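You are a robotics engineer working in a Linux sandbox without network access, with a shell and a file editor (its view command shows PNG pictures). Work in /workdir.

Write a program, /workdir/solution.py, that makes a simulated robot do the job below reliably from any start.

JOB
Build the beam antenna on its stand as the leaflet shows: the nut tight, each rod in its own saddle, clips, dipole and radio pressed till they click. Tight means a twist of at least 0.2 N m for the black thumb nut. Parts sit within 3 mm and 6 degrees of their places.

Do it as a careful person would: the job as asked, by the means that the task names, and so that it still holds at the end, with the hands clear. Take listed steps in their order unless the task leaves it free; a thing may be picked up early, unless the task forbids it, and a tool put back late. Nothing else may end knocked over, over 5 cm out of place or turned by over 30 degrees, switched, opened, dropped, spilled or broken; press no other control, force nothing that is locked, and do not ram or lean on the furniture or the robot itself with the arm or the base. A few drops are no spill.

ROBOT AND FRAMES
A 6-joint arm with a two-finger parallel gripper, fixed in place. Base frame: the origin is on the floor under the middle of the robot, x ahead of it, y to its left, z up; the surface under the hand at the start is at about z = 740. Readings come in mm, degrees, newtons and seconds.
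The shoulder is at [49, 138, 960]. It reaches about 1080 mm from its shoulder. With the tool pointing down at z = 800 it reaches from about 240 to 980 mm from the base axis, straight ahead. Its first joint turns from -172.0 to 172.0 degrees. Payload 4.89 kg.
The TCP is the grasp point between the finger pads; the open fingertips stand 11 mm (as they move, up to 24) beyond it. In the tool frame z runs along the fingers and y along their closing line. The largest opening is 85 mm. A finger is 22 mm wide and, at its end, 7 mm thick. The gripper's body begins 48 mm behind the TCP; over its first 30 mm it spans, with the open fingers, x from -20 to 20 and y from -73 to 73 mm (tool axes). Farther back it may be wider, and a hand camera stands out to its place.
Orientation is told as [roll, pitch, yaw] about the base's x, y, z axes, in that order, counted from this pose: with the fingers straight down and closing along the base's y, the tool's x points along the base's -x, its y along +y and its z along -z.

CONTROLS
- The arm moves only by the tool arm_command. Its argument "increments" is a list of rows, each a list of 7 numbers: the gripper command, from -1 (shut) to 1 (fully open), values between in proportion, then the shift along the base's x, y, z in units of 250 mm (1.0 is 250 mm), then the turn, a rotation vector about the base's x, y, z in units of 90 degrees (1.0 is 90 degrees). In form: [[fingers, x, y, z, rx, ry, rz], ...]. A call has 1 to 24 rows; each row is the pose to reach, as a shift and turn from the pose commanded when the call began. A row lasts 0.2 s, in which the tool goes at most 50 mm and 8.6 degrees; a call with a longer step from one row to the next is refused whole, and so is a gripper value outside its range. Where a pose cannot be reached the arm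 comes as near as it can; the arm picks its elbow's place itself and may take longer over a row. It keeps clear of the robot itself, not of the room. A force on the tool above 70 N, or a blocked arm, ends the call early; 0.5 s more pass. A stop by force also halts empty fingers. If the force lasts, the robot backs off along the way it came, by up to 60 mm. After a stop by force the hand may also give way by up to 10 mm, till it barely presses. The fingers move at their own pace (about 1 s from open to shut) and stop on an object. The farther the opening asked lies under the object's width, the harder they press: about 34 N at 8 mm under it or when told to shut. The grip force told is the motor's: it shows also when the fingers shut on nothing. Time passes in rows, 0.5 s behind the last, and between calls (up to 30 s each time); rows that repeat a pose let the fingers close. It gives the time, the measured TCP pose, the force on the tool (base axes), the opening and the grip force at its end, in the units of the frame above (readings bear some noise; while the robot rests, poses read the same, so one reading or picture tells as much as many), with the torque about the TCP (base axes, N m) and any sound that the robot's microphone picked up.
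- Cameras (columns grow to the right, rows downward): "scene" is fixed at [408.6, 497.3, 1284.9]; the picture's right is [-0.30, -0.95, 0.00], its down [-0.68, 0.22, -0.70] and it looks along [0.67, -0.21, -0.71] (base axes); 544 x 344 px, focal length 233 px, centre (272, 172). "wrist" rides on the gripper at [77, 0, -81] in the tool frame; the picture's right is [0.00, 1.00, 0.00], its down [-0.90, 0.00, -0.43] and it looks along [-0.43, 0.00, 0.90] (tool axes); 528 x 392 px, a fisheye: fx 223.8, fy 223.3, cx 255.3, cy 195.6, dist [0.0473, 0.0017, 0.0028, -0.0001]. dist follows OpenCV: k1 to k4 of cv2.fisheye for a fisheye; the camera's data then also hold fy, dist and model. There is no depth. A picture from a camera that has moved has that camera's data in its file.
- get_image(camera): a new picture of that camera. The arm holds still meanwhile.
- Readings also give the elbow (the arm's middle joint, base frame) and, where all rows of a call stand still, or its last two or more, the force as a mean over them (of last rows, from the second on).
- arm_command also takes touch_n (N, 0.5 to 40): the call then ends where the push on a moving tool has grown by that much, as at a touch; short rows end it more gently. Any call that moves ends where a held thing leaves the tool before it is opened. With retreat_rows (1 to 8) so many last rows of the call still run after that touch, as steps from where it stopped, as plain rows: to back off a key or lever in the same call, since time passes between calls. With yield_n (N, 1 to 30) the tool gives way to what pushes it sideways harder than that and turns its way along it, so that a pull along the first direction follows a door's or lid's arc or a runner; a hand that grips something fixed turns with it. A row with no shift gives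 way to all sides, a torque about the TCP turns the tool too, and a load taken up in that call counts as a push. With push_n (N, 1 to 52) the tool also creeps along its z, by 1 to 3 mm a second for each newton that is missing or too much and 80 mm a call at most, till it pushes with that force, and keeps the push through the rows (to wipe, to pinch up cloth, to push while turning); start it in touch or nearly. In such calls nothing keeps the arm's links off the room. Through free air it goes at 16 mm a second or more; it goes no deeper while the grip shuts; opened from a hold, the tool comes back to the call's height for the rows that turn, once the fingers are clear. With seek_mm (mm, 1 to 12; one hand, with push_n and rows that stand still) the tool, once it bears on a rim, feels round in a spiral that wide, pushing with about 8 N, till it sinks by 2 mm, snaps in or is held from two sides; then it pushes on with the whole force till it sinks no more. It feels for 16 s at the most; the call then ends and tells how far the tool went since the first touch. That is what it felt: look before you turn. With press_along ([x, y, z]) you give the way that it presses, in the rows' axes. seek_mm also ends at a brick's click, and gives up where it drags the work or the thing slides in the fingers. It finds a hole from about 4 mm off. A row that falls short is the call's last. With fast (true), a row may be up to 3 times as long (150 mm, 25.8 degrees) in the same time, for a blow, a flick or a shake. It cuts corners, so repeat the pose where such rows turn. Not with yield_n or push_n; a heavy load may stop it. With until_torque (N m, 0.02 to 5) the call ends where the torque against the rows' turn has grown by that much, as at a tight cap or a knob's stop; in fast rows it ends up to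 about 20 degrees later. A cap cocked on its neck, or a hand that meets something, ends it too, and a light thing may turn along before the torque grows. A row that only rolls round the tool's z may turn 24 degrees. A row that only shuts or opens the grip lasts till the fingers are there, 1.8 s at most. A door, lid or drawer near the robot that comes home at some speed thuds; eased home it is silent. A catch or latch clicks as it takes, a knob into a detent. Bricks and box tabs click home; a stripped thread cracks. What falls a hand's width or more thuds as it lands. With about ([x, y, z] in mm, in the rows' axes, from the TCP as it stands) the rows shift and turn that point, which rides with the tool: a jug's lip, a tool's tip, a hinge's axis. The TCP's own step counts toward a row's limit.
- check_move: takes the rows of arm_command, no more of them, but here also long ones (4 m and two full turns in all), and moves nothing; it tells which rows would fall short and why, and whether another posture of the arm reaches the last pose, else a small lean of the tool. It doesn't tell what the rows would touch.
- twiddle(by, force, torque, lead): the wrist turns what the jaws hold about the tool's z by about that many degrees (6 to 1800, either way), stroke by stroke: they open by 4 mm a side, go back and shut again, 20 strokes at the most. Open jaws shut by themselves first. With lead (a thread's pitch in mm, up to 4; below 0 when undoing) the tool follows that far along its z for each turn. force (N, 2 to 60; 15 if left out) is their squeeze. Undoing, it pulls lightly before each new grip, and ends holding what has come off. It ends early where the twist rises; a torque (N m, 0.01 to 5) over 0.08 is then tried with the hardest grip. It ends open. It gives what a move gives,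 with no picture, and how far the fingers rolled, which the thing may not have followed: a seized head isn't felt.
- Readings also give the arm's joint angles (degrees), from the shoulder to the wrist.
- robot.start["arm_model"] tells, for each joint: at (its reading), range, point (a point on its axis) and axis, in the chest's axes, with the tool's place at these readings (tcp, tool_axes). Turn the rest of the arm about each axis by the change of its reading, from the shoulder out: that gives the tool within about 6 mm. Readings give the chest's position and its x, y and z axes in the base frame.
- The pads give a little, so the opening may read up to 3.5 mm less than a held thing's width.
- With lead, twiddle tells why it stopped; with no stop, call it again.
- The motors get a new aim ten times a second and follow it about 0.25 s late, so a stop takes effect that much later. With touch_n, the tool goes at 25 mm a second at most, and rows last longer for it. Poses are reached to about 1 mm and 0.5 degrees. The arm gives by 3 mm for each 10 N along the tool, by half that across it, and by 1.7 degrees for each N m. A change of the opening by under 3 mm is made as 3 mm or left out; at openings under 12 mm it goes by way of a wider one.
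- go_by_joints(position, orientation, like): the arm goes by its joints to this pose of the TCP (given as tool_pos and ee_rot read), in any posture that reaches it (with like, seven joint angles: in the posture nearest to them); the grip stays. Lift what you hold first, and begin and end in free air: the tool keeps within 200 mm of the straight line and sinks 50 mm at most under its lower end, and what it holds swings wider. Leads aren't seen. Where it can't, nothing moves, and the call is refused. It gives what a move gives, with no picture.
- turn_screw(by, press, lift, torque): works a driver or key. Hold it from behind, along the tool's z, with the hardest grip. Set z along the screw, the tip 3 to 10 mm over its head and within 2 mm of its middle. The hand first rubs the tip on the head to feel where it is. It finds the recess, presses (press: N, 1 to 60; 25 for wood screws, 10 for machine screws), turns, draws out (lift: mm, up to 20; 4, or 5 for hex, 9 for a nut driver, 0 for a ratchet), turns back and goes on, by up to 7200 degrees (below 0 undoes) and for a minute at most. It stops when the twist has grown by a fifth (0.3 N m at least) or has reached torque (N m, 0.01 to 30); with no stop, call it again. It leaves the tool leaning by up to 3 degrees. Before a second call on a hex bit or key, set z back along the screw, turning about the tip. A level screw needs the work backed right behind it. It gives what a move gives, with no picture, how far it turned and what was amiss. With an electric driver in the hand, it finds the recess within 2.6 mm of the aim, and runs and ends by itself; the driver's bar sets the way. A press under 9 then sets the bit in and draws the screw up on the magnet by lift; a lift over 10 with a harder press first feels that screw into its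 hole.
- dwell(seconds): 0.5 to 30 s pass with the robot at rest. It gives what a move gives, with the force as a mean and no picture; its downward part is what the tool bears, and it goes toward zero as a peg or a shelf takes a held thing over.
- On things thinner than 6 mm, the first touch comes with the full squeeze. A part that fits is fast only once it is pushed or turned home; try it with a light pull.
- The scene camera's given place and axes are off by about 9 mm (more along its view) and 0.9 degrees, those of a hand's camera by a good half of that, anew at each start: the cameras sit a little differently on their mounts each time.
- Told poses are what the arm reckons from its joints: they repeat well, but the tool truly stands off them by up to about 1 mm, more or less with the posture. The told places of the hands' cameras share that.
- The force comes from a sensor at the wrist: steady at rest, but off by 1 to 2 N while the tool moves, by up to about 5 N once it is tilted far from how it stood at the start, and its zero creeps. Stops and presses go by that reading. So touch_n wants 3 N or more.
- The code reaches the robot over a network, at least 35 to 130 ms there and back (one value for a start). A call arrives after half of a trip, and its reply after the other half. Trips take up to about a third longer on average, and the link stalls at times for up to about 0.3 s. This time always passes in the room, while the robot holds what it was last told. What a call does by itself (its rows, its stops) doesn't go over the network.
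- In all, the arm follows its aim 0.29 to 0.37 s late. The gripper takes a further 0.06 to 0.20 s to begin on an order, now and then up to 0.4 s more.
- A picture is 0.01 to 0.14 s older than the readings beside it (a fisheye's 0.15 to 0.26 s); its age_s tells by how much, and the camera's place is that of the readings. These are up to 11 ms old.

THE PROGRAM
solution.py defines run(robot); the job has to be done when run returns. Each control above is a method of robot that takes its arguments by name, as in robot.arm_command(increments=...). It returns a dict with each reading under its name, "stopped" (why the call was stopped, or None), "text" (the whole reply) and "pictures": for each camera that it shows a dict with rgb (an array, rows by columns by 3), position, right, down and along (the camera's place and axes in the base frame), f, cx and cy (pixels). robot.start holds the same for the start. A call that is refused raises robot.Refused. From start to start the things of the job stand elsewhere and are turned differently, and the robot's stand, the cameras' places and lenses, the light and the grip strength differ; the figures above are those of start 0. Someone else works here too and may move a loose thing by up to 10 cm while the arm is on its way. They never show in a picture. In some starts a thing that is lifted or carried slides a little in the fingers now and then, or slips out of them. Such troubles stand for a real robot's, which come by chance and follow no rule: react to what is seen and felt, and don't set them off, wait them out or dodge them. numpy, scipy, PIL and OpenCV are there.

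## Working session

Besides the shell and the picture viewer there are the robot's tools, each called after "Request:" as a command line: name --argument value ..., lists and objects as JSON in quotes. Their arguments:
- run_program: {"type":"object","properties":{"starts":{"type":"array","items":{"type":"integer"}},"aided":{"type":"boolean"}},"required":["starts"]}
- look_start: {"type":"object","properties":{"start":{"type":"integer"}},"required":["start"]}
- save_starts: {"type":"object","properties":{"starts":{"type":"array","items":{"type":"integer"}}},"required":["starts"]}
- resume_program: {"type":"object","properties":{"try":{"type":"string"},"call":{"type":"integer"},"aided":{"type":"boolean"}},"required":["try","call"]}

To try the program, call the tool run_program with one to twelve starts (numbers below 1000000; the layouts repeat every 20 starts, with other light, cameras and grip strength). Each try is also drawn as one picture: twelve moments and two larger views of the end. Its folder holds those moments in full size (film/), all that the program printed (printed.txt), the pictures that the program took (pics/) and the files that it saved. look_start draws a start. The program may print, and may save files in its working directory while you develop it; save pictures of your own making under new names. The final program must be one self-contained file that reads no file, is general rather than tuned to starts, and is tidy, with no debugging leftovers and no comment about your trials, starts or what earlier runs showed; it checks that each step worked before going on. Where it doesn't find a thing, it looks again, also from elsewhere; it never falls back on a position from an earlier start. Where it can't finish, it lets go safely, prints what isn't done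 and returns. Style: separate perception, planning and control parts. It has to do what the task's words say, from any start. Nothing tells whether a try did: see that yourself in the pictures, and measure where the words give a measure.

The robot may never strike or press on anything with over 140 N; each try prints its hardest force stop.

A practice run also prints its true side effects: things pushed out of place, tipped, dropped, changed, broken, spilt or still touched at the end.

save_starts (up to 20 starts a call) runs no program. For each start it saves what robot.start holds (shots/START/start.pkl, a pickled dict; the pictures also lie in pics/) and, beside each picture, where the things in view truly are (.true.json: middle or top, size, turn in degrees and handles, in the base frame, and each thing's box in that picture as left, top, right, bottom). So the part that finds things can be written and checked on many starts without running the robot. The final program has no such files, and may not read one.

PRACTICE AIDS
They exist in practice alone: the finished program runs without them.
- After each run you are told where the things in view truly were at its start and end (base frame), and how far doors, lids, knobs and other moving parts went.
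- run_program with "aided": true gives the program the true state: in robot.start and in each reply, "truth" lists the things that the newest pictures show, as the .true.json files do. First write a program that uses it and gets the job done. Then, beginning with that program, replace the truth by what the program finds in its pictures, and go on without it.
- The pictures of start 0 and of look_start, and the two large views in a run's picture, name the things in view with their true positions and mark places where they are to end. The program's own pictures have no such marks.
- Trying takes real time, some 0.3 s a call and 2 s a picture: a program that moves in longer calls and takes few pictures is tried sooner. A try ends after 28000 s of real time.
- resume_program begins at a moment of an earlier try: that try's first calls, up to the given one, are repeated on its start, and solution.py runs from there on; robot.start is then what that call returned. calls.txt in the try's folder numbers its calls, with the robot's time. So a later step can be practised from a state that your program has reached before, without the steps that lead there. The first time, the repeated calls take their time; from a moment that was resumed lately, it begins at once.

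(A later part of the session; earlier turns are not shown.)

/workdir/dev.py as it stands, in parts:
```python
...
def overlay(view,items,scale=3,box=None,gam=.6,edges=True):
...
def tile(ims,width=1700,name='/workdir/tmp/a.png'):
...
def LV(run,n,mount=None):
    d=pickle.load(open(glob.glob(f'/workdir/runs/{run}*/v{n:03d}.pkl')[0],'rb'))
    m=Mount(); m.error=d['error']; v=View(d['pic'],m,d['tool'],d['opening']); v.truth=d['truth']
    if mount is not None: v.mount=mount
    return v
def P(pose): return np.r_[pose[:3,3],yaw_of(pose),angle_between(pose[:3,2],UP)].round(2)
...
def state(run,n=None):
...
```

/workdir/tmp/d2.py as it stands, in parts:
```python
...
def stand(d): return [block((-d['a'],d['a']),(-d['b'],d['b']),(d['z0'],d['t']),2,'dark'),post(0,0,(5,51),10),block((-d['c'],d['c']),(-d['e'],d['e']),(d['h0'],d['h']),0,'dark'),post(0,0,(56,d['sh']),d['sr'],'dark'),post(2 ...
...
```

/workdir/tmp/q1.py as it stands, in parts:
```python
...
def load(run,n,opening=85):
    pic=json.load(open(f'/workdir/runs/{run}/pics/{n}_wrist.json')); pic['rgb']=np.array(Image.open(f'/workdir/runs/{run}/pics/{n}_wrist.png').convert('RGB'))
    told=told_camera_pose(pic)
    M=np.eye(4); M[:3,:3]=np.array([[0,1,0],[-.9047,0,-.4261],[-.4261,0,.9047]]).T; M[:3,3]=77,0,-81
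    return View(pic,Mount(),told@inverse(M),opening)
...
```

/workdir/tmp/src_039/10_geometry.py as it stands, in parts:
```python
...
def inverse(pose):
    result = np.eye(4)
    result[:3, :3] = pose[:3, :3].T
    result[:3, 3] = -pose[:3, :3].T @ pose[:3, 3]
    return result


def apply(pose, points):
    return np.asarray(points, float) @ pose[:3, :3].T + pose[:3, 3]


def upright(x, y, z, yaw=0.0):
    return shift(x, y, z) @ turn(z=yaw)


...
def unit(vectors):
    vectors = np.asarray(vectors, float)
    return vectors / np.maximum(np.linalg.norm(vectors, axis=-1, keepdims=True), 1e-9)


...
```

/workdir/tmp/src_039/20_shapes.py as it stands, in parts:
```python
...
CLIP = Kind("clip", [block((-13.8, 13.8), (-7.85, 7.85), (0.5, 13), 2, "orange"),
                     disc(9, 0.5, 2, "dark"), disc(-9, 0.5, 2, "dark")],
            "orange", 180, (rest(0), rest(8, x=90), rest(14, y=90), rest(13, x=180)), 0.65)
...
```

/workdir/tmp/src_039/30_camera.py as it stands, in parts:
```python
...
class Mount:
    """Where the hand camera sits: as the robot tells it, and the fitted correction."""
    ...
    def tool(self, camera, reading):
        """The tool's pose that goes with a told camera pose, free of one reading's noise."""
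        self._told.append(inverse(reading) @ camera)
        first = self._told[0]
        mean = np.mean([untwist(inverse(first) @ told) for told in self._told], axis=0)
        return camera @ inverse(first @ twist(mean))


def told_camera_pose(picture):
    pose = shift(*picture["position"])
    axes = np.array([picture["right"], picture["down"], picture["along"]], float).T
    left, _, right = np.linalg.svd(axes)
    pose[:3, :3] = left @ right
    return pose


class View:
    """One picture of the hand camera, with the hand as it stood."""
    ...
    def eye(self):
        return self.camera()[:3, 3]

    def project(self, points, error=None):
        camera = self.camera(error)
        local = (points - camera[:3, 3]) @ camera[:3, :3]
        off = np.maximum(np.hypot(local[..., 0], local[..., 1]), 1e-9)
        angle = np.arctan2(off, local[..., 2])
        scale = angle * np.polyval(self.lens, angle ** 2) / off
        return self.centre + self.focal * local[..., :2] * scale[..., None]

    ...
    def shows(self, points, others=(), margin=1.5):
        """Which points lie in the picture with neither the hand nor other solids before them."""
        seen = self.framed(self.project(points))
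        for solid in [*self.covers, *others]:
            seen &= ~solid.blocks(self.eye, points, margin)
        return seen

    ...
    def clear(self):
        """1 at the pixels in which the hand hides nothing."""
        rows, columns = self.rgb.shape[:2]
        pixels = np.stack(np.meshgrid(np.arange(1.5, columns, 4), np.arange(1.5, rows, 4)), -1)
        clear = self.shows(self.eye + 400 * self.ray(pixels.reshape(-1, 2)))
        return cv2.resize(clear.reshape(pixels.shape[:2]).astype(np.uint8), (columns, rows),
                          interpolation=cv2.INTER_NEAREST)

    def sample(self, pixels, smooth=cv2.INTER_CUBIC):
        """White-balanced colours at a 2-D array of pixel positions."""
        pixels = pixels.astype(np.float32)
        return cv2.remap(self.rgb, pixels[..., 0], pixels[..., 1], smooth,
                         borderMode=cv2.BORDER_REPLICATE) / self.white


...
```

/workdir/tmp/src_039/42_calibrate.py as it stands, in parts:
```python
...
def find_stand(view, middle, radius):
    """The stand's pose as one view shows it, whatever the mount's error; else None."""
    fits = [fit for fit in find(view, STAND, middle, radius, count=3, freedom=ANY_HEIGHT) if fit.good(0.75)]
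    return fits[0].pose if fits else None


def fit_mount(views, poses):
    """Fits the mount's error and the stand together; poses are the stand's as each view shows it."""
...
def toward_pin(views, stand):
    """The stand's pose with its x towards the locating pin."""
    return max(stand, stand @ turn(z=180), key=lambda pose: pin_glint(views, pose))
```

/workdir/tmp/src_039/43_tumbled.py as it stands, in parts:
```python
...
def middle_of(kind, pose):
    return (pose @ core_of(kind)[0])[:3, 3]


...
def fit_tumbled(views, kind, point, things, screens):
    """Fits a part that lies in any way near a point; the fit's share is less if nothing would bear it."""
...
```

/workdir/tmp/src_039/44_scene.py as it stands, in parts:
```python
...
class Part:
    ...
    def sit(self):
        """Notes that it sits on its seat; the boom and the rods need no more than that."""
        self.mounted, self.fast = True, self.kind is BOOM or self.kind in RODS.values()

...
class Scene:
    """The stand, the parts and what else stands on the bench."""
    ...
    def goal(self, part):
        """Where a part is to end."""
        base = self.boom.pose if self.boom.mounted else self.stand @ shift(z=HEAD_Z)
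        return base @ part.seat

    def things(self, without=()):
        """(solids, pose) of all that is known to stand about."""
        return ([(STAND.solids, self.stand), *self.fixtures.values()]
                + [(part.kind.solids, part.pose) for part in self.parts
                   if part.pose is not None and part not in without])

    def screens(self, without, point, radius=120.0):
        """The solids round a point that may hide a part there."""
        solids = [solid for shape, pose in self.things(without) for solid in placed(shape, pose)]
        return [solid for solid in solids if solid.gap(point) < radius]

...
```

```bash
cd /workdir && cat >> dev.py <<'E'
import json
_CAM=np.eye(4); _CAM[:3,:3]=np.array([[0,1,0],[-.9026,0,-.4305],[-.4305,0,.9026]]).T; _CAM[:3,3]=[77,0,-81]
def pics(run): return sorted(int(f.split('/')[-1][:3]) for f in glob.glob(f'/workdir/runs/{run}/pics/*_wrist.json'))
def PV(run,n,mount,opening=85):
    f=f'/workdir/runs/{run}/pics/{n:03d}_wrist'; d=json.load(open(f+'.json')); d['rgb']=cv2.imread(f+'.png')[:,:,::-1]
    v=View(d,mount,told_camera_pose(d)@inverse(_CAM),opening); v.n=n; return v
def calib(run):
    m=Mount(); vs=[PV(run,n,m) for n in pics(run)[1:11]]
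    S=[(v,find_stand(v,v.tool[:2,3],380)) for v in vs[:4]]; S=[s for s in S if s[1] is not None]
    views=[v for v,_ in S]; stand=fit_mount(views,[p for _,p in S]).pose
    for v in vs[4:]:
        p=find_stand(v,stand[:2,3],80)
        if p is not None:
            poses=[stand]*len(views)+[p]; views.append(v); stand=fit_mount(views,poses).pose
    return m,toward_pin(views,stand)
E
cat tmp/p11.py; cat > tmp/z1.py <<'E'
exec(open('/workdir/dev.py').read())
run='039_start300'; m,stand=calib(run); print(m.error,P(stand))
sc=Scene(); sc.stand=stand
for p in sc.parts[:7]: p.pose=sc.goal(p); p.sit()
sc.parts[2].pose=None
for p,q in zip(sc.parts[8:12],[(568,477,740,-70),(549,534,740,-68),(511,463,740,-73),(529,394,740,-70)]): p.pose=upright(*q)
_fl=fit_level
def fit_level(views,solids,pose,spans,freedom,others,pivot):
    f=_fl(views,solids,pose,spans,freedom,others,pivot); print('   ',middle_of(CLIP,f.pose),f.pose[:3,2],'%.2f/%d'%(f.share,f.count),freedom[3],freedom[2],'%.2f'%((f.share-.6)*f.count**.5)); return f
ims=[]
for ns,pt in (((344,346,348,352),(743,503,747)),((456,458,460,464),(560,234,747)),((504,506,508,512),(550,250,747)),((553,555,557,561),(514,210,747))):
    vs=[PV(run,n,m) for n in ns]; pt=np.mean([v.tool[:3,3] for v in vs],0)*(1,1,0)+(0,0,747); print(ns,pt)
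    f=fit_tumbled(vs,CLIP,pt,sc.things(),sc.screens((),pt,300)); print(middle_of(CLIP,f.pose),f.pose[:3,2],f.share,f.count)
    ims+=[overlay(v,[(CLIP.solids,f.pose)],6) for v in vs]
tile(ims,1400)
E
python3 tmp/z1.py
```

```text
exec(open('/workdir/tmp/ed.py').read())
# wood
sub('src/20_shapes.py','''ROD_REST = [block((-85, 85), (-50, 50), (0, 10)), block((-85, 85), (39, 47), (0, 21)),
            block((-85, 85), (-47, -39), (0, 21))]
HOLDER = [post(0, 0, (0, HOLDER_Z), 29)]''','''ROD_REST = [block((-85, 85), y, (0, z), look="wood") for y, z in (((-50, 50), 10), ((39, 47), 21), ((-47, -39), 21))]
HOLDER = [post(0, 0, (0, HOLDER_Z), 29, "wood")]''')
sub('src/43_tumbled.py','''        alike = [([solid for solid in solids if confusable(kind.look, solid.look)], pose) for solids, pose in things]
        self.depths = np.where(view.clear & np.isinf(self._depths(alike)), self._depths(things), 0.0)
''','''        if kind.look == "brass":
            hue = cv2.cvtColor(colours.astype(np.float32), cv2.COLOR_RGB2HSV)[..., 0]
            mask &= (hue > WOOD_HUE) | ~self._covered(things, lambda look: look == "wood")
        alike = self._covered(things, lambda look: confusable(kind.look, look))
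        self.depths = np.where(view.clear & ~alike, self._depths(things), 0.0)
''')
sub('src/43_tumbled.py','''    def misses(self, points):''','''    def _covered(self, things, wanted):
        """The pixels that show solids with certain looks."""
        return np.isfinite(self._depths([([solid for solid in solids if wanted(solid.look)], pose)
                                         for solids, pose in things]))

    def misses(self, points):''')
sub('src/43_tumbled.py','''ASKEW = np.array([5.0, 5.0, 5.0, 15.0, 15.0, 15.0])
''','''ASKEW = np.array([5.0, 5.0, 5.0, 15.0, 15.0, 15.0])
WOOD_HUE = 38.0              # wood is redder than this, brass mostly yellower
''')
# per part loss place
sub('src/44_scene.py','''    tumbled: bool = False    # it may have come to lie in any way
''','''    tumbled: bool = False    # it may have come to lie in any way
    lost_at: np.ndarray = None

    def lose(self, last_pose, tumbled=True):
        self.pose, self.mounted, self.fast = None, False, False
        self.lost_at, self.tumbled = last_pose[:2, 3], tumbled
''')
sub('src/44_scene.py','''        self.lost_at = []        # where parts were last known to be
''','')
cut('src/44_scene.py','    def lose(self, part, last_pose','    def landed(','''    def unclipped(self):
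        """The rods that lie in their saddles with no clip on them yet."""
        clips = [part.seat[0, 3] for part in self.parts if part.kind is CLIP and part.mounted]
        return [part for part in self.parts
                if part.kind in RODS.values() and part.mounted and part.seat[0, 3] not in clips]

    def suspects(self, stains, part):
        """Places where a lost part's colour shows, the nearest to where it was lost first."""
        return sorted(clusters(stained(stains, self.bench.area()), 30 + 2 * size_of(part.kind)),
                      key=lambda point: np.linalg.norm(point[:2] - part.lost_at))

''')
cut('src/44_scene.py','    def identify(self','    def search(self','''    def identify(self, views, kind, point):
        """The pose in which close views show a lost part near a point; else None."""
        fit = fit_tumbled(views, kind, point, self.things(), self.screens((), point, 300))
        return fit.pose if fit.good(kind.proof - 0.1, 40) else None

''')
cut('src/62_survey.py','    def _viewpoints(self)','    def survey(','''    def _viewpoints(self, parts):
        """Places to look from: round the places where parts were lost, then over the whole bench."""
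        close = [part.lost_at + offset for part in parts if part.lost_at is not None
                 for offset in ((0, -90), (0, 90), (110, 0))]
        offset = 45 * np.array([math.sin(2 * self.rounds), math.sin(3 * self.rounds)])
        self.rounds += 1
        return [*close, *(SWEEP + offset)]

''')
sub('src/62_survey.py','''        for spot in self._viewpoints():
            overviews''','''        for spot in self._viewpoints(scene.mislaid()):
            overviews''')
cut('src/62_survey.py','    def hunt(self','    def _calibrate(','''    def hunt(self, part):
        """Seeks a part that may lie in any way: from above by its colour, then from close by its shape."""
        scene, stains, tried = self.scene, [], [np.full(3, np.inf)]
        seat = scene.goal(part)[:3, 3]
        if part.lost_at is None:
            part.lost_at = scene.stand[:2, 3]
        elif np.linalg.norm(seat[:2] - part.lost_at) < 40 and self._look_close(part, seat):
            return
        for spot in self._viewpoints([part]):
            stains.append(Stain(self.look_from(*spot, OVERVIEW_Z), part.kind, scene.things()))
            suspects = scene.suspects(stains, part) if len(stains) >= 3 else ()
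            fresh = (point for point in suspects if np.linalg.norm(tried - point, axis=1).min() > 40)
            for point in itertools.islice(fresh, 1):
                tried.append(point)
                if self._look_close(part, point):
                    return

    def _look_close(self, part, point):
        """Whether a lost part is found near a point; if it shows off to one side, it is looked at there."""
        for _ in range(2):
            views = list(self.hand.views_round(point, part.kind))
            if len(views) < 2 or self.scene.landed(views, part):
                break
            pose = self.scene.identify(views, part.kind, point)
            if pose is None:
                break
            aim, point = point, middle_of(part.kind, pose)
            if np.linalg.norm(point - aim) < 30 + size_of(part.kind) / 3:
                part.pose = pose
                break
        return part.pose is not None

''')
sub('src/64_hand.py','scene.lose(part, way.source, part.tumbled)','part.lose(way.source, part.tumbled)')
sub('src/64_hand.py','self.scene.lose(part, arm.aim)','part.lose(arm.aim)')
sub('src/64_hand.py','self.scene.lose(self.part, self.arm.pose)','self.part.lose(self.arm.pose)')
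sub('src/70_job.py','self.scene.lose(part, part.pose)\n            raise Setback(f"the {part.kind.name} can\'t be b','part.lose(part.pose)\n            raise Setback(f"the {part.kind.name} can\'t be b')
sub('src/70_job.py','self.scene.lose(part, part.pose)','part.lose(part.pose)')
sub('src/70_job.py','SETBACKS = 14\n','SETBACKS = 8                 # so many are borne with at each stage of the job\n')
sub('src/70_job.py','''        for _ in range(SETBACKS):
            try:
                self.hand.empty()
                self._work()
                break
            except Setback as setback:
                print(f"Setback: {setback}.")
''','''        setbacks = Counter()
        while SETBACKS not in setbacks.values():
            try:
                self.hand.empty()
                self._work()
                break
            except Setback as setback:
                print(f"Setback: {setback}.")
                setbacks[sum(part.fast for part in self.scene.parts)] += 1
''')
sub('src/00_head.py','from dataclasses','from collections import Counter\nfrom dataclasses')
sub('src/70_job.py','''        scene = self.scene
        if scene.mislaid():
''','''        scene = self.scene
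        if scene.unclipped() and any(part.tumbled for part in scene.missing()):
            self._inspect(scene.unclipped())
        if scene.mislaid():
''')
sub('src/70_job.py','''        if arm.feel(raised(tool, -2), force=4, pace=2):
            self._press((25, 36, 46), clicks, tool[2, 3] - 2.5)
''','''        arm.feel(raised(tool, -2), force=4, pace=2)
        self._press((25, 36, 46), clicks, tool[2, 3] - 2.5)
''')
# hooks
sub('hooks.py',"lost=sc.lost_at,","lost=[p.lost_at for p in sc.parts],")
sub('hooks.py',"    sc.lost_at=d.get('lost',[])\n","    for p,l in zip(sc.parts,d['lost'] if len(d['lost'])>1 else d['lost']*20): p.lost_at=l\n")
sub('dev.py',"    sc.lost_at=d.get('lost',[])\n","    for p,l in zip(sc.parts,d.get('lost',[]) if len(d.get('lost',[]))!=1 else d['lost']*20): p.lost_at=l\n")
sub('hooks.py',"p.kind.name,s.scene.lost_at)","p.kind.name,p.lost_at)")
cut('hooks.py','def _idd(','_FT=[None]',"""def _idd(r,x,s,vs,k,pt):
    f=_FT[0]
    log('IDENT',k.name,r is not None,[v.n for v in vs][:1],pt.round(),None if f.pose is None else (apply(f.pose,core_of(k)[0][:3,3]),f.pose[:3,2]),'%.2f/%d'%(f.share,f.count),'TRUTH',truth_of(k,pt))
""")
[ 0.35 -0.98  1.87  0.18  0.67  0.43] [669.75 389.73 740.   -90.     0.  ]
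(344, 346, 348, 352) [742.47 502.93 747.  ]
    [745.47 503.18 749.96] [-0.5   0.87  0.  ] 0.74/232 0.2 5.0 2.15
    [745.63 503.13 749.  ] [-0.5   0.86  0.  ] 0.72/228 0.0 0.3 1.80
    [745.41 503.26 749.96] [ 0.5  -0.87 -0.  ] 0.77/232 0.2 5.0 2.55
    [745.53 503.25 749.04] [ 0.51 -0.86  0.  ] 0.76/220 0.0 0.3 2.36
    [748.83 497.96 748.47] [-0. -0. -1.] 0.12/254 0.2 5.0 -7.70
    [748.9  499.42 746.43] [ 0.  0. -1.] 0.15/234 0.0 0.3 -6.83
    [748.81 497.96 748.53] [ 0. -0.  1.] 0.14/206 0.2 5.0 -6.54
    [748.81 499.27 746.48] [-0. -0.  1.] 0.19/194 0.0 0.3 -5.73
    [745.57 503.19 749.37] [-0. -0. -1.] 0.82/244 0.2 5.0 3.37
    [745.7  503.29 748.15] [ 0.  0. -1.] 0.69/232 0.0 0.3 1.30
    [745.4  503.1  749.92] [0. 0. 1.] 0.82/197 0.2 5.0 3.05
    [746.1  503.48 747.42] [-0.  0.  1.] 0.51/188 0.0 0.3 -1.23
    [745.02 503.45 750.67] [ 0.51 -0.86 -0.08] 0.76/236 15.0 5.0 2.40
    [745.1  503.38 750.66] [-0.5   0.86  0.09] 0.75/236 15.0 5.0 2.24
    [745.38 503.1  749.95] [0.02 0.03 1.  ] 0.81/202 15.0 5.0 3.01
    [745.5  503.13 749.55] [-0.02 -0.03 -1.  ] 0.81/250 15.0 5.0 3.29
[745.53 503.25 749.04] [ 0.51 -0.86  0.  ] 0.759090909090909 220
(456, 458, 460, 464) [559.94 234.22 747.  ]
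    [561.3  233.07 750.12] [ 0.34 -0.94  0.  ] 0.86/220 0.2 5.0 3.91
    [561.33 233.09 749.52] [ 0.34 -0.94  0.  ] 0.84/220 0.0 0.3 3.56
    [561.31 233.08 750.1 ] [-0.34  0.94 -0.  ] 0.83/228 0.2 5.0 3.49
    [561.36 233.07 749.49] [-0.34  0.94 -0.  ] 0.82/228 0.0 0.3 3.34
    [561.4  232.96 750.03] [-0. -0. -1.] 0.71/244 0.2 5.0 1.71
    [562.26 233.26 747.12] [ 0. -0. -1.] 0.43/220 0.0 0.3 -2.58
    [561.43 232.89 750.09] [0. 0. 1.] 0.86/204 0.2 5.0 3.68
    [562.16 233.22 747.18] [-0.  0.  1.] 0.48/193 0.0 0.3 -1.71
    [561.3  233.07 750.12] [ 0.34 -0.94  0.01] 0.86/220 15.0 5.0 3.84
    [561.31 233.07 750.1 ] [-0.34  0.94 -0.01] 0.83/228 15.0 5.0 3.43
    [561.39 232.89 749.8 ] [-0.1   0.17  0.98] 0.78/198 15.0 5.0 2.56
    [561.38 232.89 749.83] [ 0.1  -0.17 -0.98] 0.66/238 15.0 5.0 0.94
[561.33 233.09 749.52] [ 0.34 -0.94  0.  ] 0.8215608461970727 220
(504, 506, 508, 512) [556.4 251.4 747. ]
    [558.68 252.47 748.82] [-0.91  0.42  0.  ] 0.65/220 0.2 5.0 0.74
    [558.71 252.53 748.4 ] [-0.91  0.42 -0.  ] 0.64/208 0.0 0.3 0.63
    [558.65 252.5  748.77] [ 0.91 -0.42 -0.  ] 0.65/212 0.2 5.0 0.72
    [558.71 252.53 748.39] [ 0.91 -0.42  0.  ] 0.65/208 0.0 0.3 0.74
    [558.71 252.3  748.92] [ 0.  0. -1.] 0.97/244 0.2 5.0 5.77
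    [558.74 252.39 747.77] [ 0. -0. -1.] 0.84/232 0.0 0.3 3.68
    [558.71 252.31 749.17] [-0.  0.  1.] 0.96/204 0.2 5.0 5.12
    [558.77 252.45 747.34] [-0.  0.  1.] 0.76/198 0.0 0.3 2.29
    [558.49 252.28 749.55] [ 0.84 -0.49 -0.24] 0.73/219 15.0 5.0 1.89
    [558.44 252.35 749.89] [-0.84  0.49  0.24] 0.76/213 15.0 5.0 2.36
    [558.74 252.27 749.18] [-0.01  0.01  1.  ] 0.96/204 15.0 5.0 5.19
    [558.77 252.29 748.9 ] [ 0.02 -0.   -1.  ] 0.97/244 15.0 5.0 5.83
[558.71 252.3  748.92] [ 0.  0. -1.] 0.8708220114121362 244
(553, 555, 557, 561) [514.12 210.56 747.  ]
    [515.39 210.46 749.94] [ 0.27 -0.96 -0.  ] 0.85/248 0.2 5.0 3.94
    [515.41 210.46 749.41] [ 0.26 -0.96 -0.  ] 0.86/248 0.0 0.3 4.16
    [515.4  210.46 749.97] [-0.26  0.96  0.  ] 0.85/248 0.2 5.0 3.97
    [515.42 210.45 749.42] [-0.26  0.96  0.  ] 0.85/248 0.0 0.3 3.97
    [515.41 210.47 750.09] [ 0.  0. -1.] 0.66/269 0.2 5.0 0.91
    [516.47 210.54 747.06] [ 0. -0. -1.] 0.40/244 0.0 0.3 -3.11
    [515.41 210.53 750.11] [-0. -0.  1.] 0.88/204 0.2 5.0 3.95
    [516.56 210.55 746.98] [0. 0. 1.] 0.48/196 0.0 0.3 -1.70
    [515.39 210.46 749.95] [ 0.27 -0.96 -0.01] 0.87/248 15.0 5.0 4.20
    [515.4  210.47 749.97] [-0.26  0.96  0.01] 0.85/248 15.0 5.0 3.90
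    [518.55 205.29 750.49] [-0.02  0.36  0.93] 0.25/214 15.0 5.0 -5.05
    [515.46 210.43 750.02] [-0.06  0.11 -0.99] 0.71/274 15.0 5.0 1.89
    [515.36 210.56 750.11] [-0.04  0.02  1.  ] 0.89/205 15.0 5.0 4.18
[515.41 210.46 749.41] [ 0.26 -0.96 -0.  ] 0.8495366053512042 248
```

View /workdir/tmp/a.png

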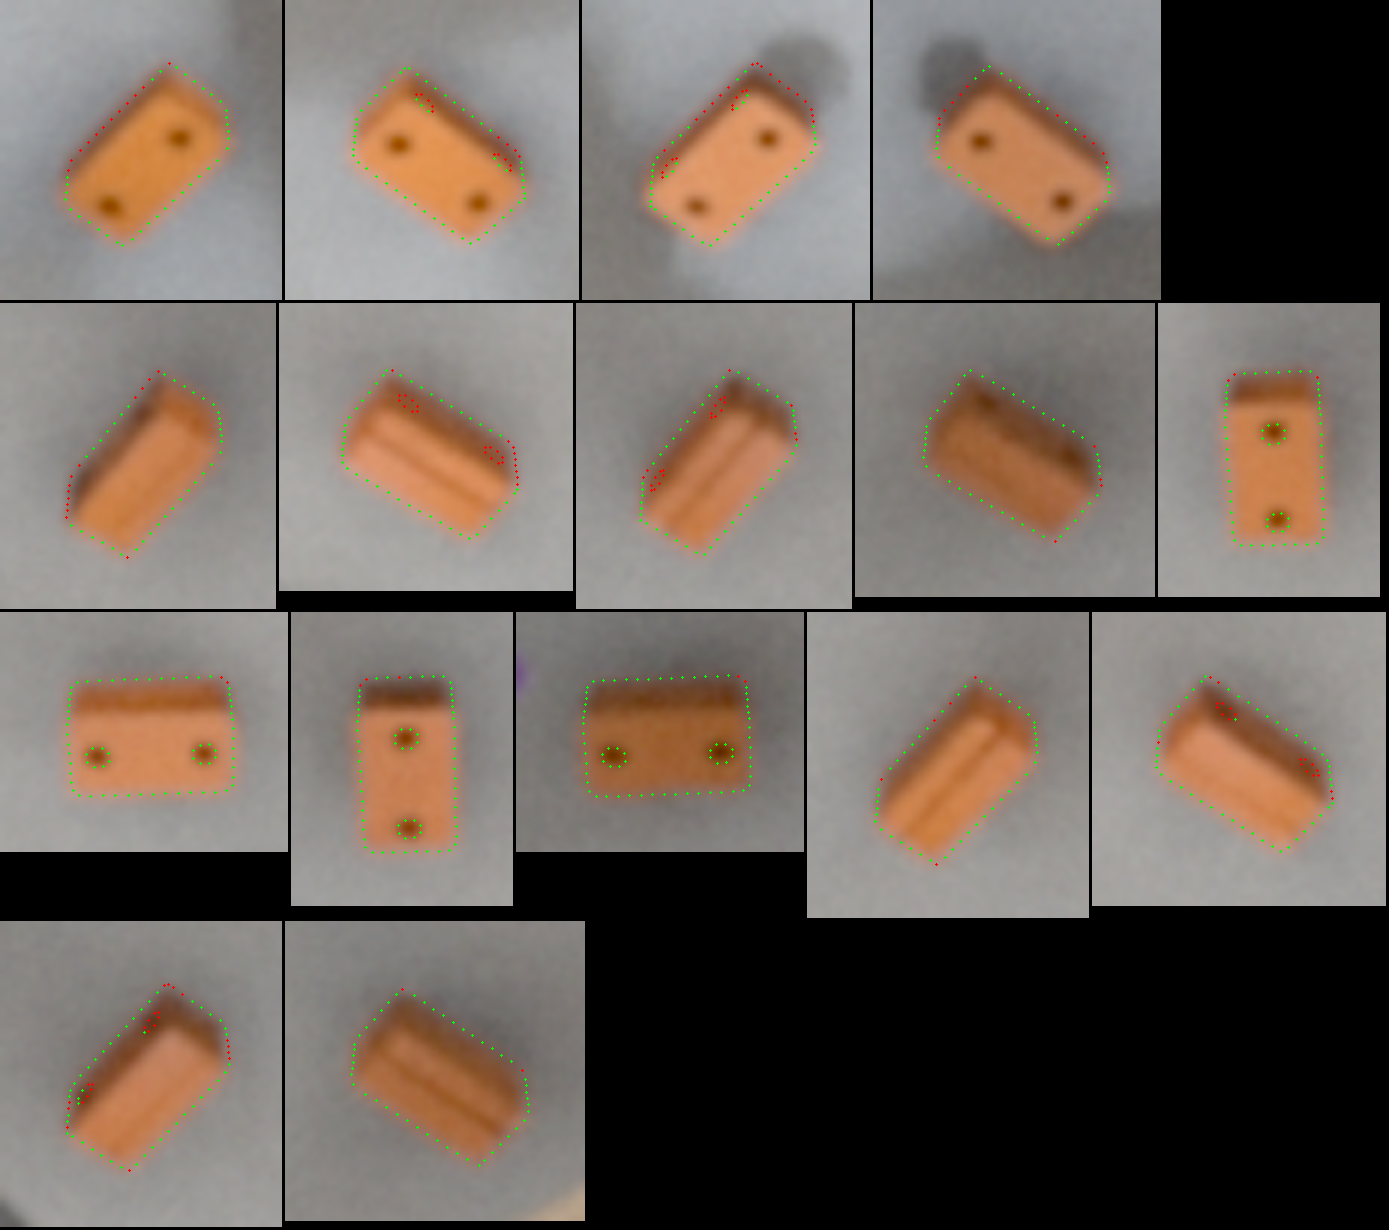

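```bash
cd /workdir && grep -H "IDENT clip" runs/*/log.txt | grep -v "ON SEAT" | sed -E "s/runs.//; s/.log.txt//; s/array//g; s/ +/ /g; s/\[ /[/g" | cut -c1-210; cat tmp/t4.py | head -40
```

```text
017_start106:[463 v116 104s] IDENT clip False [] [606.78 272.26 758.83] None 0.00/0 TRUTH [([610.0, 271.0, 747.0], -156.0, 0)]
017_start106:[472 v119 105s] IDENT clip False [] [607.07 272.19 758.94] None 0.00/0 TRUTH [([610.0, 271.0, 747.0], -156.0, 0)]
017_start106:[505 v128 116s] IDENT clip True mounted [125, 126, 127, 128] [718.17 349.47 831.94] (([719.92, 348.35, 826.15]), ([0., -0., 1.])) 0.95/138 TRUTH [([720.0, 348.0, 826.0], -91.0, 0)]
017_start106:[532 v133 118s] IDENT clip False [] [649.36 370.15 758.91] None 0.00/0 TRUTH [([651.0, 370.0, 747.0], -91.0, 0)]
017_start106:[533 v133 118s] IDENT clip False [] [609.1 273.26 758.36] None 0.00/0 TRUTH [([610.0, 271.0, 747.0], -156.0, 0)]
017_start106:[557 v144 129s] IDENT clip False [] [648.92 369.72 758.91] None 0.00/0 TRUTH [([651.0, 370.0, 747.0], -91.0, 0)]
017_start106:[558 v144 129s] IDENT clip False [] [609.41 273.27 758.65] None 0.00/0 TRUTH [([610.0, 271.0, 747.0], -156.0, 0)]
017_start106:[594 v156 144s] IDENT clip False [] [626.11 375.08 758.38] None 0.00/0 TRUTH [([603.0, 378.0, 747.0], -11.0, 0)]
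017_start106:[595 v156 144s] IDENT clip False [] [607.77 275.73 758.29] None 0.00/0 TRUTH [([610.0, 271.0, 747.0], -156.0, 0)]
017_start106:[619 v167 155s] IDENT clip False [] [625.61 375.06 759.12] None 0.00/0 TRUTH [([603.0, 378.0, 747.0], -11.0, 0)]
017_start106:[620 v167 155s] IDENT clip False [] [607.9 275.71 758.62] None 0.00/0 TRUTH [([610.0, 271.0, 747.0], -156.0, 0)]
017_start107:[432 v102 175s] IDENT clip False [] [607.24 436.12 758.35] None 0.00/0 TRUTH [([609.0, 436.0, 746.0], 162.0, 180)]
017_start107:[441 v105 176s] IDENT clip False [] [607. 436.37 758.94] None 0.00/0 TRUTH [([609.0, 436.0, 746.0], 162.0, 180)]
017_start107:[473 v114 183s] IDENT clip True [111, 112, 113, 114] [666.85 380.39 832.47] (([608.57, 436.22, 746.91]), ([-0., 0., -1.])) 0.87/167 TRUTH [([670.0, 380.0, 826.0], 89.0, 0)]
017_start107:[481 v117 191s] IDENT clip False [] [605.9 435.21 759.37] None 0.00/0 TRUTH [([609.0, 436.0, 746.0], 162.0, 180)]
017_start107:[492 v121 198s] IDENT clip True [118, 119, 120, 121] [665.75 384.62 828.23] (([608.51, 436.25, 746.9 ]), ([-0., 0., -1.])) 0.85/172 TRUTH [([670.0, 380.0, 826.0], 89.0, 0)]
017_start107:[521 v129 215s] IDENT clip True mounted [126, 127, 128, 129] [667.92 303.55 832.02] (([669.92, 298.81, 825.27]), ([0., -0., 1.])) 0.93/125 TRUTH [([670.0, 299.0, 826.0], -91.0, 0)]
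017_start107:[560 v139 223s] IDENT clip True mounted [136, 137, 138, 139] [667.89 244.62 832.62] (([670.13, 244.59, 825.36]), ([0., -0., 1.])) 0.96/122 TRUTH [([670.0, 244.0, 826.0], -91.0, 0)]
018_start100:[513 v112 71s] IDENT clip True [109, 110, 111, 112] [614.87 322.13 759.85] (([616.94, 321.87, 747.22]), ([-0., -0., 1.])) 0.89/139 TRUTH [([617.0, 323.0, 747.0], -73.0, 0)]
018_start103:[450 v99 72s] IDENT clip True [96, 97, 98, 99] [554.1 260.53 759.12] (([555.16, 257.82, 747.74]), ([0., 0., -1.])) 0.95/230 TRUTH [([554.0, 258.0, 746.0], -128.0, 180)]
018_start103:[532 v116 82s] IDENT clip True [113, 114, 115, 116] [521.38 199.94 759.23] (([520.77, 197.74, 747.74]), ([-0., 0., -1.])) 0.97/267 TRUTH [([520.0, 198.0, 746.0], 59.0, 180)]
018_start105:[407 v90 68s] IDENT clip True [87, 88, 89, 90] [588.51 163.45 765.67] (([588.35, 161.87, 754.92]), ([-0.95, 0.33, 0. ])) 0.90/222 TRUTH [([588.0, 162.0, 754.0], 162.0, 90)]
018_start105:[469 v104 75s] IDENT clip True [101, 102, 103, 104] [567.73 230.67 758.5 ] (([567.97, 227.41, 748.94]), ([0.19, 0.98, -0. ])) 0.84/213 TRUTH [([569.0, 228.0, 748.0], 169.0, 90)]
018_start106:[82 v24 26s] IDENT clip True [21, 22, 23, 24] [619.14 550.95 759.93] (([620.26, 550.71, 747.23]), ([0., -0., 1.])) 1.00/248 TRUTH [([620.0, 550.0, 747.0], -106.0, 0)]
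018_start106:[414 v88 54s] IDENT clip True [85, 86, 87, 88] [670.6 196.94 760.26] (([671.89, 197.14, 747.2 ]), ([-0., 0., 1.])) 0.96/176 TRUTH [([672.0, 197.0, 747.0], -107.0, 0)]
018_start106:[492 v106 64s] IDENT clip True [103, 104, 105, 106] [618.44 386.31 759.2 ] (([617.85, 386.57, 749.08]), ([-0.8 , 0.61, 0. ])) 0.93/202 TRUTH [([618.0, 386.0, 748.0], -128.0, 90)]
018_start106:[553 v120 72s] IDENT clip True [117, 118, 119, 120] [590.19 531.55 759.37] (([590.21, 533.12, 747.13]), ([-0., -0., 1.])) 0.90/178 TRUTH [([590.0, 533.0, 747.0], -155.0, 0)]
018_start107:[356 v70 61s] IDENT clip True [67, 68, 69, 70] [642.05 443.27 760.73] (([643.36, 443.3 , 746.71]), ([-0., 0., 1.])) 0.96/119 TRUTH [([643.0, 443.0, 747.0], -86.0, 0)]
018_start107:[373 v77 74s] IDENT clip True [74, 75, 76, 77] [641.99 443.22 760.31] (([643.39, 443.39, 746.83]), ([-0., 0., 1.])) 0.93/117 TRUTH [([643.0, 443.0, 747.0], -86.0, 0)]
018_start107:[427 v89 79s] IDENT clip False [86, 87, 88, 89] [669.89 297.78 818. ] None 0.00/0 TRUTH [([670.0, 380.0, 826.0], -90.0, 0)]
018_start107:[444 v96 90s] IDENT clip True [93, 94, 95, 96] [643.01 439.34 760.29] (([643.4 , 443.16, 746.76]), ([-0., 0., 1.])) 0.96/102 TRUTH [([643.0, 443.0, 747.0], -86.0, 0)]
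018_start107:[461 v103 101s] IDENT clip True [100, 101, 102, 103] [642.14 442.94 760.14] (([643.45, 443.26, 746.78]), ([-0., 0., 1.])) 0.93/100 TRUTH [([643.0, 443.0, 747.0], -86.0, 0)]
018_start107:[523 v118 115s] IDENT clip False [115, 116, 117, 118] [700.03 482.28 807. ] (([696.35, 511.85, 747.46]), ([-0., 0., -1.])) 0.92/149 TRUTH [([696.0, 512.0, 746.0], -132.0, 180)]
018_start107:[537 v123 122s] IDENT clip True [120, 121, 122, 123] [699.31 509.36 761.55] (([696.25, 511.89, 747.77]), ([-0., -0., -1.])) 0.97/187 TRUTH [([696.0, 512.0, 746.0], -132.0, 180)]
018_start111:[525 v107 67s] IDENT clip False [104, 105, 106, 107] [670.17 297.77 817.93] None 0.00/0 TRUTH [([670.0, 380.0, 825.0], -90.0, 0)]
018_start111:[542 v114 76s] IDENT clip True [111, 112, 113, 114] [511.14 356.11 758.58] (([509.9 , 357.16, 747.91]), ([0., -0., -1.])) 0.97/280 TRUTH [([510.0, 357.0, 746.0], -158.0, 180)]
018_start111:[652 v135 94s] IDENT clip False [132, 133, 134, 135] [670.2 189.77 817.93] (([656.29, 177.86, 747.27]), ([0., -0., -1.])) 0.93/151 TRUTH [([670.0, 244.0, 825.0], 90.0, 0)]
018_start111:[669 v142 110s] IDENT clip True [139, 140, 141, 142] [651.07 182.85 755.7 ] (([656.27, 177.88, 747.61]), ([-0., 0., -1.])) 0.96/181 TRUTH [([656.0, 178.0, 746.0], 146.0, 180)]
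019_start101:[76 v25 33s] IDENT clip True [22] [484. 440. 759.] (([484.36, 439.81, 746.58]), ([0., -0., 1.])) 0.98/224 TRUTH [([485.0, 440.0, 747.0], 149.0, 0)]
019_start101:[926 v244 287s] IDENT clip True [241] [546. 253. 760.] (([546.72, 253.04, 746.47]), ([0., -0., 1.])) 0.91/208 TRUTH [([547.0, 253.0, 747.0], -95.0, 0)]
019_start102:[475 v114 149s] IDENT clip True [111] [580. 499. 760.] (([580.81, 498.7 , 746.93]), ([0., 0., 1.])) 0.99/162 TRUTH [([581.0, 499.0, 747.0], -109.0, 0)]
019_start102:[536 v129 159s] IDENT clip True [126] [519. 410. 760.] (([520.14, 409.48, 747.11]), ([-0., -0., 1.])) 0.95/192 TRUTH [([520.0, 410.0, 747.0], -82.0, 0)]
019_start104:[547 v126 134s] IDENT clip True [123] [547. 538. 760.] (([547.51, 537.58, 746.9 ]), ([-0., 0., 1.])) 0.87/179 TRUTH [([549.0, 538.0, 747.0], -68.0, 0)]
019_start108:[444 v96 47s] IDENT clip False [93] [621. 398. 818.] None 0.00/0 TRUTH [([620.0, 480.0, 825.0], -90.0, 0)]
019_start108:[461 v103 53s] IDENT clip True [100] [513. 268. 759.] (([512.04, 265.37, 748.93]), ([0.75, -0.66, -0. ])) 0.98/202 TRUTH [([512.0, 265.0, 748.0], 48.0, 90)]
019_start110:[555 v139 213s] IDENT clip True [136] [629. 358. 759.] (([630.22, 358.82, 746.46]), ([-0., -0., 1.])) 0.98/178 TRUTH [([630.0, 359.0, 747.0], -166.0, 0)]
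019_start110:[605 v152 225s] IDENT clip True [149] [649. 250. 761.] (([649.91, 250.56, 746.58]), ([-0., -0., 1.])) 1.00/180 TRUTH [([650.0, 251.0, 747.0], -82.0, 0)]
019_start110:[653 v165 233s] IDENT clip True [162] [642. 440. 759.] (([642.97, 440.95, 746.58]), ([-0., -0., 1.])) 1.00/192 TRUTH [([643.0, 441.0, 747.0], -15.0, 0)]
019_start110:[734 v184 241s] IDENT clip True [181] [771. 189. 818.] (([756.69, 184.68, 826.18]), ([-0.01, -0.18, 0.98])) 0.90/225 TRUTH [([756.0, 185.0, 826.0], -97.0, 10)]
023_start131:[307 v62 31s] IDENT clip True [59] [543. 245. 760.] (([544.19, 244.71, 747.2 ]), ([0., 0., 1.])) 1.00/192 TRUTH [([545.0, 246.0, 747.0], -145.0, 0)]
023_start131:[369 v78 36s] IDENT clip True [75] [549. 509. 760.] (([549.06, 509.47, 747.04]), ([0., 0., 1.])) 0.94/173 TRUTH [([550.0, 511.0, 747.0], 28.0, 0)]
024_start132:[282 v59 32s] IDENT clip True [56] [552. 338. 761.] (([551.4 , 336.08, 749.06]), ([-0.98, -0.18, 0. ])) 0.90/255 TRUTH [([551.0, 335.0, 748.0], -80.0, 90)]
037_start1048:[291 v11 8s] IDENT clip True [8] [593. 502. 762.] (([594.18, 502.31, 746.93]), ([-0., -0., 1.])) 0.99/132 TRUTH [([594.0, 503.0, 747.0], -101.0, 0)]
037_start1048:[331 v20 20s] IDENT clip True [17] [598. 513. 761.] (([600.4 , 513.49, 747.03]), ([0., 0., 1.])) 1.00/136 TRUTH [([600.0, 514.0, 747.0], -104.0, 0)]
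037_start1048:[358 v27 29s] IDENT clip True [24] [615. 527. 760.] (([621.72, 530.31, 746.99]), ([-0., -0., 1.])) 1.00/101 TRUTH [([622.0, 531.0, 747.0], -110.0, 0)]
037_start1048:[392 v39 41s] IDENT clip True [36] [611. 526. 759.] (([621.58, 530.11, 746.95]), ([-0., -0., 1.])) 0.99/93 TRUTH [([622.0, 531.0, 747.0], -110.0, 0)]
037_start1048:[413 v48 52s] IDENT clip True [45] [611. 526. 759.] (([621.51, 530.1 , 747.07]), ([-0., -0., 1.])) 1.00/92 TRUTH [([622.0, 531.0, 747.0], -110.0, 0)]
037_start1048:[434 v57 63s] IDENT clip True [54] [612. 526. 756.] (([621.63, 530.3 , 746.87]), ([-0., -0., 1.])) 1.00/91 TRUTH [([622.0, 531.0, 747.0], -110.0, 0)]
037_start1048:[455 v66 74s] IDENT clip True [63] [611. 527. 758.] (([621.7 , 530.15, 746.93]), ([-0., -0., 1.])) 0.99/94 TRUTH [([622.0, 531.0, 747.0], -110.0, 0)]
037_start1048:[476 v75 84s] IDENT clip True [72] [611. 525. 760.] (([621.63, 530.13, 746.9 ]), ([-0., -0., 1.])) 1.00/94 TRUTH [([622.0, 531.0, 747.0], -110.0, 0)]
037_start1048:[497 v84 93s] IDENT clip True [81] [611. 525. 760.] (([621.62, 530.12, 746.96]), ([-0., -0., 1.])) 1.00/94 TRUTH [([622.0, 531.0, 747.0], -110.0, 0)]
037_start1048:[518 v93 102s] IDENT clip True [90] [611. 527. 758.] (([621.75, 530.04, 746.99]), ([-0., -0., 1.])) 1.00/93 TRUTH [([622.0, 531.0, 747.0], -110.0, 0)]
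038_start1048:[291 v11 6s] IDENT clip True [8] [593. 502. 762.] (([594.28, 502.41, 747.02]), ([-0., 0., 1.])) 0.99/131 TRUTH [([594.0, 503.0, 747.0], -101.0, 0)]
038_start1048:[330 v20 16s] IDENT clip True [17] [564. 501. 761.] (([564.52, 501.25, 747. ]), ([-0., 0., 1.])) 0.99/155 TRUTH [([565.0, 502.0, 747.0], -97.0, 0)]
exec(open('/workdir/dev.py').read())
import time
_fl=fit_level
def fit_level(*a):
    r=_fl(*a); 
    if V: print('      ',a[4][3],P(r.pose),r.pose[:3,2].round(2),'%.2f/%d'%(r.share,r.count))
    return r
V=len(sys.argv)>1
def test(run,ns,k,sc,c):
    part=sc.parts[k]; part.pose=None; vs=[LV(run,n) for n in ns]; t0=time.time(); c=np.array(c,float)
    f=fit_tumbled(vs,part.kind,c,sc.things(),sc.screens((),c,200))
    print(part.kind.name,ns,'-' if f.pose is None else (apply(f.pose,core_of(part.kind)[0][:3,3]).round(1),f.pose[:3,2].round(2)),'%.2f/%d'%(f.share,f.count),'%.0fs'%(time.time()-t0),'truth',c)
    return [overlay(v,[(part.kind.solids,f.pose)],3) for v in vs[:2]] if f.pose is not None else []
ims=[]
for ns,k,c in (((3,4,5),7,(475,222,748)),((8,9,10),7,(480,55,746)),((13,14,15),8,(508,156,754)),((18,19,20),1,(599,-150,753)),((23,24,25),1,(608,-153,747)),((28,29,30),12,(767,-115,757)),((33,34,35),12,(769,-120,750))):
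    ims+=test('016',ns,k,state('016'),c)
ims+=test('015_start31',(65,66,67),13,state('015_start31'),(734,329,750))
ims+=test('015_start29',(31,32,33),2,state('015_start29'),(756,590,810))
tile(ims,1300)
```

```bash
cd /workdir && cat > tmp/z2.py <<'E'
exec(open('/workdir/dev.py').read())
import re
cases=[]
for f in sorted(glob.glob('runs/*/log.txt')):
    run=f.split('/')[1]
    if run[:3] in('017','037'): continue
    for l in open(f):
        m=re.match(r'\[(\d+) v(\d+) .*IDENT clip True \[[\d, ]+\] \[([^\]]+)\].*TRUTH \[\(\[([^\]]+)\], ([-\d.]+), (\d+)',l)
        if m:
            n=int(m[2]); vs=[LV(run,k) for k in range(n-3,n+1)]; sc=state(run,int(m[1]))
            c=np.array(eval(m[4]))
            for p in sc.parts[7:12]:
                if p.pose is not None and np.linalg.norm(p.pose[:2,3]-c[:2])<20 and not p.mounted: p.pose=None
            cases.append((f'{run} v{n} tilt{m[6]}',vs,np.array(m[3].split(),float),sc.things(),sc.screens((),c,300)))
run='039_start300'; m,stand=calib(run); sc=Scene(); sc.stand=stand
for p in sc.parts[:7]: p.pose=sc.goal(p); p.sit()
sc.parts[2].pose=None
for p,q in zip(sc.parts[8:12],[(568,477,740,-70),(549,534,740,-68),(511,463,740,-73),(529,394,740,-70)]): p.pose=upright(*q)
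for ns,t in (((344,346,348,352),180),((456,458,460,464),90),((504,506,508,512),180),((553,555,557,561),90)):
    vs=[PV(run,n,m) for n in ns]; pt=np.mean([v.tool[:3,3] for v in vs],0)*(1,1,0)+(0,0,747)
    cases.append((f'300 {ns[0]} tilt{t}',vs,pt,sc.things(),sc.screens((),pt,300)))
def dips(views,pose,screens):
    grid=apply(pose,[[(x,y,.5) for x in(-9,9,-3,0,3)] for y in(-2,0,2)]); out=[]
    for v in views:
        c=-unit(v.eye-pose[:3,3])@pose[:3,2]
        if c>.15 and v.shows(grid.reshape(-1,3),screens).all():
            L=v.sample(v.project(grid)).mean(2); out.append('%.2f@%.1f'%((1-L[:,:2].mean(1)/L[:,2:].mean(1)).max(),c))
    return ' '.join(out)
_fl=fit_level; ALL=[]
def fit_level(*a):
    f=_fl(*a); ALL.append(f); return f
if __name__=='__main__':
  for name,vs,pt,things,screens in cases:
    ALL.clear(); f=fit_tumbled(vs,CLIP,pt,things,screens); print(name,'->',f.pose[:3,2].round(1))
    if 'tilt0' in name and len(sys.argv)<2: 
        print('     ',[dips(vs,g.pose,screens) for g in ALL if g.share>.7 and dips(vs,g.pose,screens)][:3]); continue
    seen=[]
    for g in sorted(ALL,key=lambda g:-g.share):
        if g.share>.6 and not any(g.pose[:3,2]@z>.9 for z in seen): seen.append(g.pose[:3,2]); print('     ',g.pose[:3,2].round(1),'%.2f/%d'%(g.share,g.count),dips(vs,g.pose,screens))
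E
timeout 560 python3 tmp/z2.py
```

```text
019_start101 v25 tilt0 -> [ 0. -0.  1.]
      ['0.12@0.5 -0.00@0.2', '0.13@0.5 -0.01@0.2', '0.07@0.5 0.09@0.2']Traceback (most recent call last):
  File "/workdir/tmp/z2.py", line 34, in <module>
    ALL.clear(); f=fit_tumbled(vs,CLIP,pt,things,screens); print(name,'->',f.pose[:3,2].round(1))
                                                                           ~~~~~~^^^^^^
TypeError: 'NoneType' object is not subscriptable
```

```bash
cd /workdir && grep -c "IDENT clip True" runs/018*/log.txt | head -3; grep "IDENT clip True" runs/018_start103/log.txt | head -1; python3 - <<'E'
p='tmp/z2.py'; s=open(p).read()
s=s.replace(r"""IDENT clip True \[[\d, ]+\] \[([^\]]+)\]""",r"""IDENT clip True \[[\d, ]+\] \[([^\]]+)\]""")
s=s.replace("f=fit_tumbled(vs,CLIP,pt,things,screens); print(name,'->',f.pose[:3,2].round(1))","f=fit_tumbled(vs,CLIP,pt,things,screens)\n    if f.pose is None: print(name,'none'); continue\n    print(name,'->',f.pose[:3,2].round(1))")
open(p,'w').write(s)
E
timeout 560 python3 tmp/z2.py; ls runs/018_start103 | head -5
```

```text
runs/018_start100/log.txt:1
runs/018_start103/log.txt:2
runs/018_start105/log.txt:2
[450 v99 72s] IDENT clip True  [96, 97, 98, 99] [554.1  260.53 759.12] (array([555.16, 257.82, 747.74]), array([ 0.,  0., -1.])) 0.95/230 TRUTH [([554.0, 258.0, 746.0], -128.0, 180)]
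019_start101 v25 tilt0 -> [ 0. -0.  1.]
      ['0.12@0.5 -0.00@0.2', '0.13@0.5 -0.01@0.2', '0.07@0.5 0.09@0.2']
019_start101 v244 tilt0 none
019_start102 v114 tilt0 -> [0. 0. 1.]
      ['0.01@0.5', '-0.01@0.5', '-0.02@0.8 0.00@0.8 0.02@0.8 0.02@0.8']
019_start102 v129 tilt0 -> [-0. -0.  1.]
      ['0.24@0.2 -0.04@0.5', '0.21@0.2 -0.03@0.5', '0.17@0.2 -0.09@0.5']
019_start104 v126 tilt0 -> [-0. -0.  1.]
      ['0.03@0.2 -0.03@0.4', '0.02@0.2 -0.02@0.4', '0.01@0.2']
019_start108 v103 tilt90 -> [ 0.7 -0.7 -0. ]
      [ 0.7 -0.7 -0. ] 0.98/202 0.61@0.5
      [-0.7  0.7  0. ] 0.94/202 -0.01@0.5
      [ 0. -0.  1.] 0.78/182 
      [-0.1  0.1 -1. ] 0.68/226 0.01@0.8 0.03@0.7 0.03@0.8 -0.03@0.9
019_start110 v139 tilt0 -> [-0. -0.  1.]
      ['0.09@0.3 0.32@0.4', '0.06@0.3 0.32@0.4', '0.08@0.4 0.07@0.3']
019_start110 v152 tilt0 -> [-0. -0.  1.]
      ['-0.04@0.3 0.16@0.4', '-0.03@0.3 0.16@0.4', '0.04@0.3 0.13@0.4']
019_start110 v165 tilt0 -> [-0. -0.  1.]
      ['0.30@0.5', '0.29@0.5', '0.08@0.5']
019_start110 v184 tilt10 -> [-0.  -0.2  1. ]
      [-0.  -0.2  1. ] 0.98/225 
      [-1.   0.1  0.1] 0.84/248 -0.05@0.3 -0.24@0.5
      [ 1.  -0.1 -0.1] 0.81/248 0.02@0.3 -0.02@0.5
      [ 0.   0.2 -1. ] 0.76/289 -0.01@0.9 -0.02@0.7 0.01@0.6 0.02@0.8
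023_start131 v62 tilt0 -> [0. 0. 1.]
      ['0.12@0.5 0.14@0.2', '0.11@0.5 0.12@0.2', '0.02@0.2 -0.13@0.5']
023_start131 v78 tilt0 -> [0. 0. 1.]
      ['0.01@0.4 0.06@0.3', '0.01@0.4 0.06@0.3', '0.15@0.3 0.05@0.4']
024_start132 v59 tilt90 -> [-1.  -0.2  0. ]
      [0. 0. 1.] 0.97/213 
      [-1.  -0.2  0. ] 0.90/253 0.17@0.3 0.62@0.4
      [ 1.   0.2 -0. ] 0.86/251 0.06@0.3 0.02@0.4
      [ 0. -0. -1.] 0.80/282 0.01@0.8 0.07@0.8 0.06@0.8 -0.02@0.8
038_start1048 v11 tilt0 -> [-0.  0.  1.]
      ['-0.00@0.5', '0.01@0.8 -0.00@0.8 -0.00@0.8', '0.02@0.8 -0.00@0.8 -0.01@0.8']
038_start1048 v20 tilt0 -> [-0.  0.  1.]
      ['0.01@0.8 0.00@0.8 0.00@0.8 0.01@0.8', '0.01@0.8 0.01@0.8 -0.00@0.8 0.01@0.8', '0.19@0.2']
300 344 tilt180 -> [ 0.5 -0.9  0. ]
      [0. 0. 1.] 0.82/197 
      [-0. -0. -1.] 0.82/244 0.53@0.8 0.56@0.8 0.57@0.8 0.61@0.8
      [ 0.5 -0.9 -0. ] 0.77/232 0.02@0.4 0.02@0.3
      [-0.5  0.9  0.1] 0.75/236 0.05@0.2 -0.01@0.3
300 456 tilt90 -> [ 0.3 -0.9  0. ]
      [ 0.3 -0.9  0. ] 0.86/220 0.03@0.4 -0.00@0.3
      [0. 0. 1.] 0.86/204 
      [-0.3  0.9 -0. ] 0.83/228 0.31@0.3 0.31@0.4
      [-0. -0. -1.] 0.71/244 0.03@0.8 0.02@0.8 0.03@0.8 0.02@0.8
300 504 tilt180 -> [ 0.  0. -1.]
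      [ 0. -0. -1.] 0.97/244 0.60@0.8 0.63@0.8 0.63@0.8 0.59@0.8
      [-0.  0.  1.] 0.96/204 
      [-0.8  0.5  0.2] 0.76/213 -0.01@0.3
      [ 0.8 -0.5 -0.2] 0.73/219 -0.01@0.2 0.02@0.7 0.02@0.2
300 553 tilt90 -> [ 0.3 -1.  -0. ]
      [-0.  0.  1.] 0.89/205 
      [ 0.3 -1.  -0. ] 0.87/248 0.32@0.4 0.31@0.3
      [-0.3  1.   0. ] 0.85/248 0.01@0.3 0.02@0.4
      [-0.1  0.1 -1. ] 0.71/274 0.03@0.9 0.04@0.8 0.01@0.8 -0.00@0.9
calls.txt
film
film.png
log.txt
pics
```

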